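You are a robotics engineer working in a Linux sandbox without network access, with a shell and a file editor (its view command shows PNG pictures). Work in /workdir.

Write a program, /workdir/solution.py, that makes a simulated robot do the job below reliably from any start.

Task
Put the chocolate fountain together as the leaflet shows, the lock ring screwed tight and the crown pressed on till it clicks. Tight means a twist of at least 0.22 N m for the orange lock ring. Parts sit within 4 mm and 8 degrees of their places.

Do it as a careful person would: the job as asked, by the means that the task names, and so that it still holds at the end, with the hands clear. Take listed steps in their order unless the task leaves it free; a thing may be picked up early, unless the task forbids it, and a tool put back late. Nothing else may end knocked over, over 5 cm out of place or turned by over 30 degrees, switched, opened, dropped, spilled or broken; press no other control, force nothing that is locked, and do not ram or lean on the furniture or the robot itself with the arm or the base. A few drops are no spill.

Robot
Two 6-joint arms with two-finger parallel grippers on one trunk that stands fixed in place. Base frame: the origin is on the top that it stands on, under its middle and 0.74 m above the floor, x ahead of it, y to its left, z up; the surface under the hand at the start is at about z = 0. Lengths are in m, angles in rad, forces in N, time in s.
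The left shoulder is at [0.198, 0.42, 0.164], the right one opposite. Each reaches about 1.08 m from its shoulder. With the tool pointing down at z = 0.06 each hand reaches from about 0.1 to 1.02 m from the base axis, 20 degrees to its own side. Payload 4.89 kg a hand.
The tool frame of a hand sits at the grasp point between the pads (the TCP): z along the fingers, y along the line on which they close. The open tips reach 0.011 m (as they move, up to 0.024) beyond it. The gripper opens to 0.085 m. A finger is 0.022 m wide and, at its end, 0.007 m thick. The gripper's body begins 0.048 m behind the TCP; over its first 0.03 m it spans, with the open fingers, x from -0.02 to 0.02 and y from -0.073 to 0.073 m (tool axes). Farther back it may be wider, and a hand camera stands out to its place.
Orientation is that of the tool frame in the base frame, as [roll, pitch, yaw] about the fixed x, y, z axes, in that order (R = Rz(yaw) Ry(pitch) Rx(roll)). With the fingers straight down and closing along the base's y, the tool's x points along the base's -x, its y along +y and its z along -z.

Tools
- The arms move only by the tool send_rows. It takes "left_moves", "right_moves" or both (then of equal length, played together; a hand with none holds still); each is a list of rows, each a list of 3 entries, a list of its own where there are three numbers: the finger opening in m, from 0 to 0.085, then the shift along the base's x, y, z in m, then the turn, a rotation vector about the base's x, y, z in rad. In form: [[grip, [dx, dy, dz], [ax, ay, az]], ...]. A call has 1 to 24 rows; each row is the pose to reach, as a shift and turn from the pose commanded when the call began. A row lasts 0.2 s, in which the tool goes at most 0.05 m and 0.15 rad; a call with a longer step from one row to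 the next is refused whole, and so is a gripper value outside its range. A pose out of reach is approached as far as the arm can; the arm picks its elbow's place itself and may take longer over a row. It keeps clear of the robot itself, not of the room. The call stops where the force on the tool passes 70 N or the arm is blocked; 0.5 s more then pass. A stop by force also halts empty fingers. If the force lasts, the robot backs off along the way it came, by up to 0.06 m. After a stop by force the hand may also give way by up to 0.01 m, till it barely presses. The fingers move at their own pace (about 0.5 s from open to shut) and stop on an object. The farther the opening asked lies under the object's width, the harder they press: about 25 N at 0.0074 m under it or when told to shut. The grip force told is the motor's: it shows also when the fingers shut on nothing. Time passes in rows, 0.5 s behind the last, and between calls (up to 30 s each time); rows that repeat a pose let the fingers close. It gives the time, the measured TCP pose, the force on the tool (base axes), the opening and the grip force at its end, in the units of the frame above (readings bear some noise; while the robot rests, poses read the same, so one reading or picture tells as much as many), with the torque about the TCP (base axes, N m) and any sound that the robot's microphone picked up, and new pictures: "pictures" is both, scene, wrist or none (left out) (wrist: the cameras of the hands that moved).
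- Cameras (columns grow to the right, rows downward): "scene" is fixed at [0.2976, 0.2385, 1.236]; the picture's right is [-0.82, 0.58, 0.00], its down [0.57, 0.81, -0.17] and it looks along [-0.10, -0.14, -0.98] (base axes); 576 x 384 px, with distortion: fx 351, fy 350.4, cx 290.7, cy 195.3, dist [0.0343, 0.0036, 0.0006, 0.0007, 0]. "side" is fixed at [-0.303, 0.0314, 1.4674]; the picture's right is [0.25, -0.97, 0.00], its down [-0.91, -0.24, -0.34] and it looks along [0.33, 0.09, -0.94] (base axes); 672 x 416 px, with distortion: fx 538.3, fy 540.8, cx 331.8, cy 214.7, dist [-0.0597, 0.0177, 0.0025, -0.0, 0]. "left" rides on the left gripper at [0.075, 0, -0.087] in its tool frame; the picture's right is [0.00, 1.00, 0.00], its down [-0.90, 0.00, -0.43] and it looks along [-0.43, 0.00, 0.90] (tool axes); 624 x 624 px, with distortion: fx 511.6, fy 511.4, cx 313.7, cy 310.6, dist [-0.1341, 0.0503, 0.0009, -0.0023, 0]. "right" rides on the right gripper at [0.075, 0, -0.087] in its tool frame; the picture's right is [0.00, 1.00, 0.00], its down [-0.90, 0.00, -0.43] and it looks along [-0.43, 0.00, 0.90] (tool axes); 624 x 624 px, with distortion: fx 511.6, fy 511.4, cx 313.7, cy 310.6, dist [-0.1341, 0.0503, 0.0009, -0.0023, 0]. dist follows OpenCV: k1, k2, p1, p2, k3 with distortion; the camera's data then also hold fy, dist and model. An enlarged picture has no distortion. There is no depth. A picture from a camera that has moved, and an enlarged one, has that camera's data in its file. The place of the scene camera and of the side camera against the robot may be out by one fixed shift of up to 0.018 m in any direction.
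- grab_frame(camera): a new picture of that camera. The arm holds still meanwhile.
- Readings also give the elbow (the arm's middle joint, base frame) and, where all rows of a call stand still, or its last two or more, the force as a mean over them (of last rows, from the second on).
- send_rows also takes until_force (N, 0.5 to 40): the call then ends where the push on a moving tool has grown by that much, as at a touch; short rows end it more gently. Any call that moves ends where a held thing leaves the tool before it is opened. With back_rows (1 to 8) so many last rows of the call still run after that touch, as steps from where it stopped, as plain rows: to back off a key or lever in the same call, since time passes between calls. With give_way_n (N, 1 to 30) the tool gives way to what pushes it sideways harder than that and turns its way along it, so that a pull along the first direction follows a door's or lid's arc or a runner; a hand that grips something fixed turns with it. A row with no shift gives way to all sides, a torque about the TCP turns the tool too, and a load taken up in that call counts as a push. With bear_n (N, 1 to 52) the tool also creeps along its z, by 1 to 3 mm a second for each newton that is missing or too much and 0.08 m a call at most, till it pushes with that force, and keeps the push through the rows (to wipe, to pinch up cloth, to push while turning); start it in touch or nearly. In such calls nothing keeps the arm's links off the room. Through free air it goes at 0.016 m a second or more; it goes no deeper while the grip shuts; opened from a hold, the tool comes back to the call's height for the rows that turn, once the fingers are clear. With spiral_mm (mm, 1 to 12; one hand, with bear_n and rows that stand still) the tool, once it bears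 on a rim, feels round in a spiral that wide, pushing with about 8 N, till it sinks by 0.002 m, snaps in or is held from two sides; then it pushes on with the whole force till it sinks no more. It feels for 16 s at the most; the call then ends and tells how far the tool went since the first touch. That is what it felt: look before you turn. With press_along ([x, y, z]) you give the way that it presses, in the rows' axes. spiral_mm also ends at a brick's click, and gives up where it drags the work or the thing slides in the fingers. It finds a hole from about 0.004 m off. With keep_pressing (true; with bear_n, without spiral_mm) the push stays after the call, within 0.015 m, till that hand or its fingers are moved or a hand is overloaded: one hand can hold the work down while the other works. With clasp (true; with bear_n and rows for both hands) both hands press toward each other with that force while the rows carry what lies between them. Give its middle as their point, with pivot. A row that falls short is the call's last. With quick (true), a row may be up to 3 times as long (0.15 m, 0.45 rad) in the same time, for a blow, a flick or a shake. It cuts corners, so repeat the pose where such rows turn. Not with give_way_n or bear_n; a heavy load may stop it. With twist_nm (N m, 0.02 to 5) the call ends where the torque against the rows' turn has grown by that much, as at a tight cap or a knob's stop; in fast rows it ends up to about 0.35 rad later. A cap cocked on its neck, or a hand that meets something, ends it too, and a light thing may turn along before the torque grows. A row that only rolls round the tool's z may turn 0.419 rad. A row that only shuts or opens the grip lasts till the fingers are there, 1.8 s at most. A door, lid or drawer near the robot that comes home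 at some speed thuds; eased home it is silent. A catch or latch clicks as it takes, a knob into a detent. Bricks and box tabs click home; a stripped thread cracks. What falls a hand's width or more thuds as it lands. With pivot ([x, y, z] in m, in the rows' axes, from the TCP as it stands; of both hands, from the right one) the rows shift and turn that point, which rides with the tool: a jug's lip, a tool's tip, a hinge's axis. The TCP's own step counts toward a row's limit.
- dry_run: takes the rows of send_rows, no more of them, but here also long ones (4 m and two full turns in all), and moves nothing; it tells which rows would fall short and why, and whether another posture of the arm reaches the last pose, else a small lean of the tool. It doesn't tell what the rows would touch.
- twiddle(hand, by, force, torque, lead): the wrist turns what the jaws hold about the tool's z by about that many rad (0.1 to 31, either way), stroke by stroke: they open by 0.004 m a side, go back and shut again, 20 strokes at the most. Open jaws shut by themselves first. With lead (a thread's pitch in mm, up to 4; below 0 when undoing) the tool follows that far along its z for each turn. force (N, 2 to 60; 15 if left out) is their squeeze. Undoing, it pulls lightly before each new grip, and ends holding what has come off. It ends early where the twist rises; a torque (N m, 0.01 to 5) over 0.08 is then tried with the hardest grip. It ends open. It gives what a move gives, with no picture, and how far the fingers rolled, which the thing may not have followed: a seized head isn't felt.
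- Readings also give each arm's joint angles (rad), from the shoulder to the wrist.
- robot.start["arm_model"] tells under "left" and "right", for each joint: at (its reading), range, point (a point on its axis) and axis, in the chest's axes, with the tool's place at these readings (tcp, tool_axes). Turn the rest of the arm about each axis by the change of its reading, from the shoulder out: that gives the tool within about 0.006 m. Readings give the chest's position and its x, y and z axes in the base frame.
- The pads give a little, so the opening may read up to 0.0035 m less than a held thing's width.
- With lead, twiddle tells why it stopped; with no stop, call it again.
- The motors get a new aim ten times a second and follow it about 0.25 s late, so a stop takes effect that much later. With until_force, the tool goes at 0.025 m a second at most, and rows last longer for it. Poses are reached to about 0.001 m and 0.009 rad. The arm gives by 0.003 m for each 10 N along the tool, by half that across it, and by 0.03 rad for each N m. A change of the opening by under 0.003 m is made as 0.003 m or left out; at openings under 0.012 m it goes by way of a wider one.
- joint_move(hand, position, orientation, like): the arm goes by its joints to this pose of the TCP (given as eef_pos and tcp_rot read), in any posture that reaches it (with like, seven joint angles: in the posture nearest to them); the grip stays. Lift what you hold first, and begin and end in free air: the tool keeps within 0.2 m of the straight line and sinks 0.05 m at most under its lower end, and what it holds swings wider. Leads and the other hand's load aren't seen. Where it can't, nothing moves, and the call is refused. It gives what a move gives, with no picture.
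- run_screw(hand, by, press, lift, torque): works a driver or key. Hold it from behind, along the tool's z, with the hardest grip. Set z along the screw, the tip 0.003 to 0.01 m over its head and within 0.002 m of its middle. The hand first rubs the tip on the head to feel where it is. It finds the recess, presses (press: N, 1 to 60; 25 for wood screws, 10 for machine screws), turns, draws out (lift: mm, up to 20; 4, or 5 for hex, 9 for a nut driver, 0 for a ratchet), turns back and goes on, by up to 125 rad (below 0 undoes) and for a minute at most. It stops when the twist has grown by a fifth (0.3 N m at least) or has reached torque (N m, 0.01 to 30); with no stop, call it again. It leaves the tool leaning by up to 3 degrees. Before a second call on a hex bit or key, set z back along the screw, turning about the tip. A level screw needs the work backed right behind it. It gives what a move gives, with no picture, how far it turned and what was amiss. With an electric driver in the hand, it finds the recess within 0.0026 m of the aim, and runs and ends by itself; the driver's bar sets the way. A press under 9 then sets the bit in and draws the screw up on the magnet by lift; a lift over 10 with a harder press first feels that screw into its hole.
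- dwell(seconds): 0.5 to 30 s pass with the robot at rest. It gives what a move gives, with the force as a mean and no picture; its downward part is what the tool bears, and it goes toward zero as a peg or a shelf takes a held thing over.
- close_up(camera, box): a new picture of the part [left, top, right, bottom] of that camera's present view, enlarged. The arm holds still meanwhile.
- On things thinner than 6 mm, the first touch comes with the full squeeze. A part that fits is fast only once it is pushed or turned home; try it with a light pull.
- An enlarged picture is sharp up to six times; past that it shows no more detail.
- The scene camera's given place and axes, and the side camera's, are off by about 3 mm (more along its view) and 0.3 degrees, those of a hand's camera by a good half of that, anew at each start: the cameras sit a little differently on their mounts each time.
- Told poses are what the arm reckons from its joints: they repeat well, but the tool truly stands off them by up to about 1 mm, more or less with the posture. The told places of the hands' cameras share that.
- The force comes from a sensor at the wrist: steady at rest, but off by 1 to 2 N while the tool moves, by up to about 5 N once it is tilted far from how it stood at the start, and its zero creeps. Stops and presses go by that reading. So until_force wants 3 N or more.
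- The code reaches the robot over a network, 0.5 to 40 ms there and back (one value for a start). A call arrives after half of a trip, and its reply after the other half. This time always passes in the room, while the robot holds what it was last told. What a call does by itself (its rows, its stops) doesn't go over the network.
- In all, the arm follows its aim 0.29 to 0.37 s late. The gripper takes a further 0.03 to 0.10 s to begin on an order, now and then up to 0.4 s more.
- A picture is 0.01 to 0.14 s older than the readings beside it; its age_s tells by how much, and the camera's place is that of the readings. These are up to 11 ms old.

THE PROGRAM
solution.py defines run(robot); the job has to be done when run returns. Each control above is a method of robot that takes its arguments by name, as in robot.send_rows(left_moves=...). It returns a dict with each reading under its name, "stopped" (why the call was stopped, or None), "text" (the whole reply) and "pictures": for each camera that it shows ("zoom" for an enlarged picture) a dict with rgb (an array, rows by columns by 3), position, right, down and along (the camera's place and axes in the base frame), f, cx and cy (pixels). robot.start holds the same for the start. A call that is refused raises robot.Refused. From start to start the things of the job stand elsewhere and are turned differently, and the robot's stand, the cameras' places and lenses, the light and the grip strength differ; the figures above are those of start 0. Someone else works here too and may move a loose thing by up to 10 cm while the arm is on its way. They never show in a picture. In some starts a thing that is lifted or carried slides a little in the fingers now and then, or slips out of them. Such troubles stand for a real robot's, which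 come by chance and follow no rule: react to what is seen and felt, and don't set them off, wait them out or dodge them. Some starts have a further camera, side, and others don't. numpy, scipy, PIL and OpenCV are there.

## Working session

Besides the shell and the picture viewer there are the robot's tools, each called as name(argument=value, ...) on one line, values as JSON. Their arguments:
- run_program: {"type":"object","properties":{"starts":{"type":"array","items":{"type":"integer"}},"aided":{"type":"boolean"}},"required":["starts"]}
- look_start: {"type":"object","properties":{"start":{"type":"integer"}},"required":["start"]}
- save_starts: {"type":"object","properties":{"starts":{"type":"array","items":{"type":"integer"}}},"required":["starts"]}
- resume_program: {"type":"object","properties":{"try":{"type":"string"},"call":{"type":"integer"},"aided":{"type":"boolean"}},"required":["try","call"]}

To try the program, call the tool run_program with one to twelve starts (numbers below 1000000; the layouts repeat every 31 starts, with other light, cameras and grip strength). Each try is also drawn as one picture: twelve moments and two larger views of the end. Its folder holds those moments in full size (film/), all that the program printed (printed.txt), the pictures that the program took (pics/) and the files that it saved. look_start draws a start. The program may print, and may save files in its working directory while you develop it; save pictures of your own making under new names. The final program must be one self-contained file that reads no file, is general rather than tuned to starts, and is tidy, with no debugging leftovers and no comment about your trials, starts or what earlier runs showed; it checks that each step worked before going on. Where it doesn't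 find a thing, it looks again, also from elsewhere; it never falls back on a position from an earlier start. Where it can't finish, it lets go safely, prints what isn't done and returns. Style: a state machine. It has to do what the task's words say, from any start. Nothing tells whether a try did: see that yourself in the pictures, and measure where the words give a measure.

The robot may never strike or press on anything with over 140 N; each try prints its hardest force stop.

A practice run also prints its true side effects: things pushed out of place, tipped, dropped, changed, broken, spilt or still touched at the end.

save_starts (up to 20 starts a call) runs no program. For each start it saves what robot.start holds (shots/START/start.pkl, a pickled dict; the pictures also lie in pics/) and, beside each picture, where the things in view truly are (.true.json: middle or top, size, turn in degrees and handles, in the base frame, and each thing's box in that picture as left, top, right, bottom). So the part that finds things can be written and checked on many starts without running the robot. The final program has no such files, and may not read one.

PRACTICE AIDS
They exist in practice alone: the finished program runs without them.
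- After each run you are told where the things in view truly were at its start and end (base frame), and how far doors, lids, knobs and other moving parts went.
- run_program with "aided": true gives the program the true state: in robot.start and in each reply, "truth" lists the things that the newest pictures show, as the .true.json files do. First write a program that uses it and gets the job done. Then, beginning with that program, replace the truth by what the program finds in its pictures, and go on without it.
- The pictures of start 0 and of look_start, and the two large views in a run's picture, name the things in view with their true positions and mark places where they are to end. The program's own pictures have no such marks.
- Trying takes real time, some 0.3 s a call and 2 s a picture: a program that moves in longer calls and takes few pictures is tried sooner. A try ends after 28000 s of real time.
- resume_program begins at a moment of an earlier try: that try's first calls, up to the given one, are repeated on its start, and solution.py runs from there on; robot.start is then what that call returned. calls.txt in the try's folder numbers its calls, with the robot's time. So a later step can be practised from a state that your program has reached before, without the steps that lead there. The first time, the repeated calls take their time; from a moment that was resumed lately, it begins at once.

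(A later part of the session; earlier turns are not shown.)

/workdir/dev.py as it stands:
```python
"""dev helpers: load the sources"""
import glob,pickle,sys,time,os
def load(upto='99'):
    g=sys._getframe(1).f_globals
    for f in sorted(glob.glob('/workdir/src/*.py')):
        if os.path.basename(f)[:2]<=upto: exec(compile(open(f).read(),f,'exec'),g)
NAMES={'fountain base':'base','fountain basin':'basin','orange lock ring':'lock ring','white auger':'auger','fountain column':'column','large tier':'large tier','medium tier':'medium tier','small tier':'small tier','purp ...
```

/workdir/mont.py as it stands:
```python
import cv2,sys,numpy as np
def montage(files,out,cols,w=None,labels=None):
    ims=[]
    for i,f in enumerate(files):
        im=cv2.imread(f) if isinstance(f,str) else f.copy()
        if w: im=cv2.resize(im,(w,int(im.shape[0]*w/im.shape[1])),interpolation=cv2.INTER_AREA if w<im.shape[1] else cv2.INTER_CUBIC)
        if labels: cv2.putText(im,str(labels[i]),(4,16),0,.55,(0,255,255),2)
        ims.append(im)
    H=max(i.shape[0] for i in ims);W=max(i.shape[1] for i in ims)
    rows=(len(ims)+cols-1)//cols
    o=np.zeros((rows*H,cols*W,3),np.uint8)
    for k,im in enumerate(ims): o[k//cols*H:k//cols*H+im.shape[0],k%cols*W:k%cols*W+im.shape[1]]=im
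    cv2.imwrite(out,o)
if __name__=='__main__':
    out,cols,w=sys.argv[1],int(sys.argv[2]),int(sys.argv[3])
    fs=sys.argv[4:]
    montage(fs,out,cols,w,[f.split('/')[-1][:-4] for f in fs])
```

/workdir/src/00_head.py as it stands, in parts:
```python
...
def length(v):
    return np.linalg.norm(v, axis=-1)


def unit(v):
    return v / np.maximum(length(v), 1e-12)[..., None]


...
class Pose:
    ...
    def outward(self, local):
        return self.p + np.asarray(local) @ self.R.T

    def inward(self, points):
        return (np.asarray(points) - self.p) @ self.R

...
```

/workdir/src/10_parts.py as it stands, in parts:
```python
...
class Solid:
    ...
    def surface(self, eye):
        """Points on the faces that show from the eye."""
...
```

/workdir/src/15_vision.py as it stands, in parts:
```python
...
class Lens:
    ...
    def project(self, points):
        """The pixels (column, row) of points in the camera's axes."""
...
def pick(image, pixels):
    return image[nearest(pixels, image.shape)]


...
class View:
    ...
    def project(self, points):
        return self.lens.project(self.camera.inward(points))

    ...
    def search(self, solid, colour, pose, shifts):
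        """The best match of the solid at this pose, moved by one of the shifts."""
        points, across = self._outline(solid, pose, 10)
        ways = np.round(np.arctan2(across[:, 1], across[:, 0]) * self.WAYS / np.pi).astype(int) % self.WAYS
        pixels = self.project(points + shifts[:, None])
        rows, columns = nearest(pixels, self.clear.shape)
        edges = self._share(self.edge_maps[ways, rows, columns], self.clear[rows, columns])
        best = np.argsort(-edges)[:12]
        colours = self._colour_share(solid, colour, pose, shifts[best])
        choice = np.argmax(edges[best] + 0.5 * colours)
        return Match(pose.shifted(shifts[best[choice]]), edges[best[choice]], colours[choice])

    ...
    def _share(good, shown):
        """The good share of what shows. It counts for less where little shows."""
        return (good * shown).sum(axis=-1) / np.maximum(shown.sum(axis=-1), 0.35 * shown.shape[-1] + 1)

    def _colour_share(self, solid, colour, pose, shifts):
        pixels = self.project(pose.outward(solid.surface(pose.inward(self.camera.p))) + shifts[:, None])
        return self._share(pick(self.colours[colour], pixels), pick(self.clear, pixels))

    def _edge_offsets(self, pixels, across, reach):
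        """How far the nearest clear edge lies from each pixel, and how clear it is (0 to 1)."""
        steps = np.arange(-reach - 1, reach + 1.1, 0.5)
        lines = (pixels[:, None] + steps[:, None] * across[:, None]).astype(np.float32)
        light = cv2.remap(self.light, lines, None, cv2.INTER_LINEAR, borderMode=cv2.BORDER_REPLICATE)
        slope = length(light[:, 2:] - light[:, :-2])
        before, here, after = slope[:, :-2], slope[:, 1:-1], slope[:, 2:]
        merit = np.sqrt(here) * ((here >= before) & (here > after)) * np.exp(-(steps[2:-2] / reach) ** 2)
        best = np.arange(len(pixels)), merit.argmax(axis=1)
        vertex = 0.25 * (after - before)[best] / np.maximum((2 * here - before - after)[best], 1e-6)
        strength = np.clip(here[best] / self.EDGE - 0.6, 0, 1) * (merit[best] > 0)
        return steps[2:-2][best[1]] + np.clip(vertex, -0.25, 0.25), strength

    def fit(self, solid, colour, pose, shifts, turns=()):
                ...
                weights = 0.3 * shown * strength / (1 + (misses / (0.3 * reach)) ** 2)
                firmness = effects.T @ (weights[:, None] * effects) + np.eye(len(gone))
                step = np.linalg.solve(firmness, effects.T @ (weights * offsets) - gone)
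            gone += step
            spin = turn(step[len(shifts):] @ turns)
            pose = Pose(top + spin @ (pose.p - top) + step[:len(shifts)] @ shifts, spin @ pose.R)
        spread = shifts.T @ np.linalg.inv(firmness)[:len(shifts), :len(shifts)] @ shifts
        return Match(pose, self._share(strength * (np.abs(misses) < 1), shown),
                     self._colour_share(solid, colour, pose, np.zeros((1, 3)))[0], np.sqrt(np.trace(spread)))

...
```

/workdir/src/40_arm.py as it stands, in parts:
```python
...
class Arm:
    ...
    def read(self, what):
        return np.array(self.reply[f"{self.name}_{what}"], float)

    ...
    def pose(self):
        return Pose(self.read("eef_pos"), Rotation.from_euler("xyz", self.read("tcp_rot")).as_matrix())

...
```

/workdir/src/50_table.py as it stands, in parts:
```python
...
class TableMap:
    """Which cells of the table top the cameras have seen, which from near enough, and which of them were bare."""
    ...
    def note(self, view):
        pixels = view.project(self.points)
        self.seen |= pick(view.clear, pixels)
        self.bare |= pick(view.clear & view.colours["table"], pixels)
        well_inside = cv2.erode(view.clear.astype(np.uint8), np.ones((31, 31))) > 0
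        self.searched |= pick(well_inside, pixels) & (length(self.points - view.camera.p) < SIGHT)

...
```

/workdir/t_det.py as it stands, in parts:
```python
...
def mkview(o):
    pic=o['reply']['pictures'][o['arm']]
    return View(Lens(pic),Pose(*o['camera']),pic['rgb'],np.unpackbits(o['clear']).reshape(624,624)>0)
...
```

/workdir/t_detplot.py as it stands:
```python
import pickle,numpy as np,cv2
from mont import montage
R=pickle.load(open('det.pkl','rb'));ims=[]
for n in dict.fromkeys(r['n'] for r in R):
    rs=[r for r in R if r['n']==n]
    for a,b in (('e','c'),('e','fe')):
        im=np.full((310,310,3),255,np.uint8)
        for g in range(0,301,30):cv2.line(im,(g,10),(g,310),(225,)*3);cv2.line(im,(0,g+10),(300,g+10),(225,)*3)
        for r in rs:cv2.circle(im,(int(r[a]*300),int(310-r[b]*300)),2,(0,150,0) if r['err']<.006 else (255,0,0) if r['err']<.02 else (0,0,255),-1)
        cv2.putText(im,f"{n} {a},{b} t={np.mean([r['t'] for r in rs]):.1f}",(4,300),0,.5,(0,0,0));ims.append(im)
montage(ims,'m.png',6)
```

View /workdir/m.png

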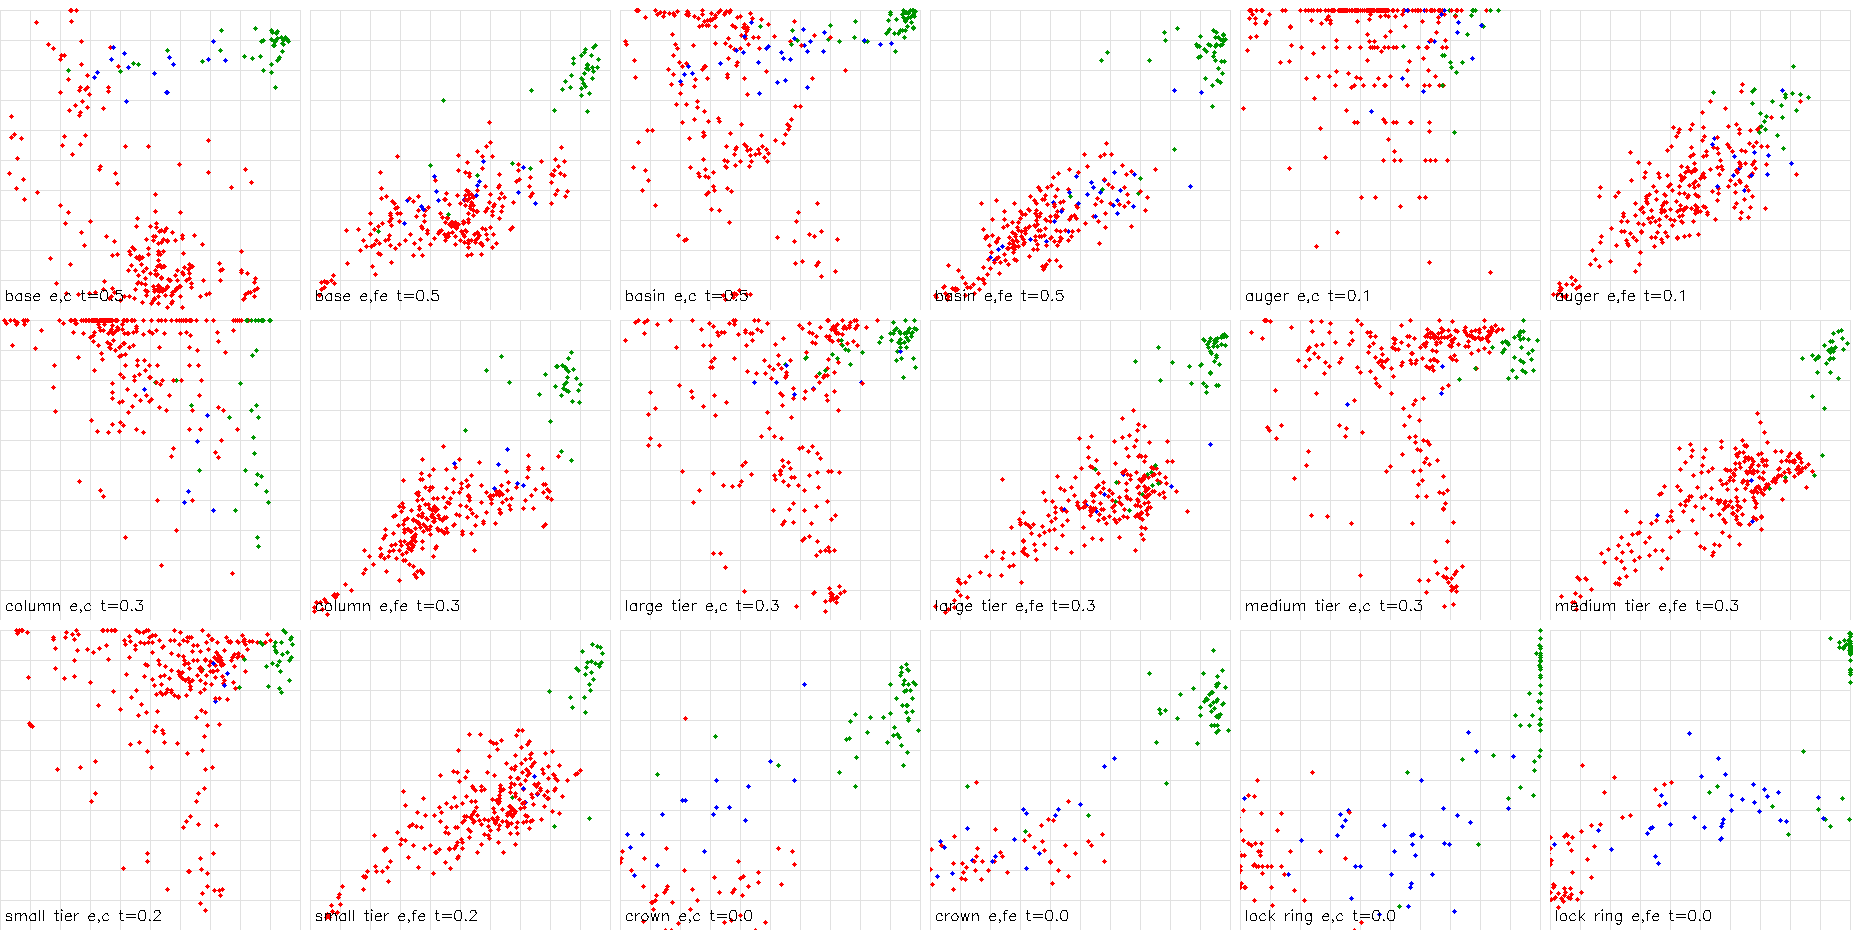

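```bash
cd /workdir && python3 - <<'E'
s=open('src/15_vision.py').read()
a=s.index('    def _colour_share');b=s.index('    def _edge_offsets')
s=s[:a]+'''    def _colour_contrast(self, solid, colour, pose, outline, shifts):
        """The share of the solid's faces that has the colour, less the share of its surroundings that has it."""
        faces = self.project(pose.outward(solid.surface(pose.inward(self.camera.p))) + shifts[:, None])
        hull = cv2.convexHull(self.project(outline).astype(np.float32))[:, 0]
        hull = np.vstack([hull, hull[:1]])
        gone = np.r_[0, np.cumsum(length(np.diff(hull, axis=0)))]
        rim = np.column_stack([np.interp(np.arange(40) * gone[-1] / 40, gone, side) for side in hull.T])
        rim += 6 * unit(np.roll(rim, -1, axis=0) - np.roll(rim, 1, axis=0))[:, ::-1] * [1, -1]
        around = rim + (self.project(pose.p + shifts) - self.project(pose.p))[:, None]
        inside, outside = (self._share(pick(self.colours[colour], pixels), pick(self.clear, pixels))
                           for pixels in (faces, around))
        return inside - outside

'''+s[b:]
s=s.replace("self._colour_share(solid, colour, pose, shifts[best])","self._colour_contrast(solid, colour, pose, points, shifts[best])")
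s=s.replace("self._colour_share(solid, colour, pose, np.zeros((1, 3)))[0]","self._colour_contrast(solid, colour, pose, points, np.zeros((1, 3)))[0]")
open('src/15_vision.py','w').write(s)
E
sed -i "s/(('e','c'),('e','fe'))/(('fe','fc'),('e','fe'))/" t_detplot.py; OMP_NUM_THREADS=1 python3 t_det.py | tail -1
python3 - <<'E'
from dev import *;load('50')
from t_det import mkview
from mont import montage
ims=[];fs=sorted(glob.glob('data/survey_*.pkl'))
for f in fs:
    out,T=pickle.load(open(f,'rb'));tm=TableMap();u=[]
    x, y, _ = np.moveaxis(tm.points, -1, 0);reg=(x > 0) & (x < 0.62) & (y > -0.55) & (y < 0.72)
    for o in out: tm.note(mkview(o));u.append(round((reg&~tm.searched).sum()/reg.sum(),2))
    im=np.zeros(tm.seen.shape+(3,),np.uint8);im[tm.seen]=(0,0,150);im[tm.searched]=(0,0,255);im[tm.bare]=(0,120,0);im[tm.bare&tm.searched]=(0,200,0)
    ims.append(cv2.resize(im[::-1,::-1],None,fx=2.2,fy=2.2,interpolation=0));print(f,[float(a) for a in u],''.join(o['arm'][0] for o in out))
montage(ims,'m2.png',4,labels=[f[-6:-4] for f in fs])
E
```

```text
96.8388831615448
data/survey_62.pkl [0.59, 0.37, 0.18, 0.14, 0.11, 0.1] rlrlrl
data/survey_65.pkl [0.59, 0.33, 0.22, 0.13, 0.11, 0.1] rlrllr
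data/survey_66.pkl [0.59, 0.39, 0.18, 0.14, 0.12, 0.1] lrlrll
data/survey_72.pkl [0.59, 0.39, 0.18, 0.14, 0.12, 0.11] lrlrll
data/survey_74.pkl [0.59, 0.39, 0.18, 0.14, 0.12, 0.1] lrlrll
data/survey_79.pkl [0.59, 0.39, 0.18, 0.14, 0.12, 0.11] lrlrll
data/survey_80.pkl [0.59, 0.34, 0.2, 0.13, 0.1, 0.1] rlrllr
data/survey_83.pkl [0.59, 0.38, 0.18, 0.13, 0.12, 0.11] lrlrll
data/survey_86.pkl [0.59, 0.39, 0.18, 0.13, 0.12, 0.1] lrlrll
data/survey_88.pkl [0.59, 0.31, 0.22, 0.13, 0.1, 0.09] rlrlrr
data/survey_89.pkl [0.59, 0.39, 0.18, 0.13, 0.12, 0.11] lrlrll
data/survey_91.pkl [0.59, 0.33, 0.2, 0.12, 0.1, 0.1] rlrlll
```

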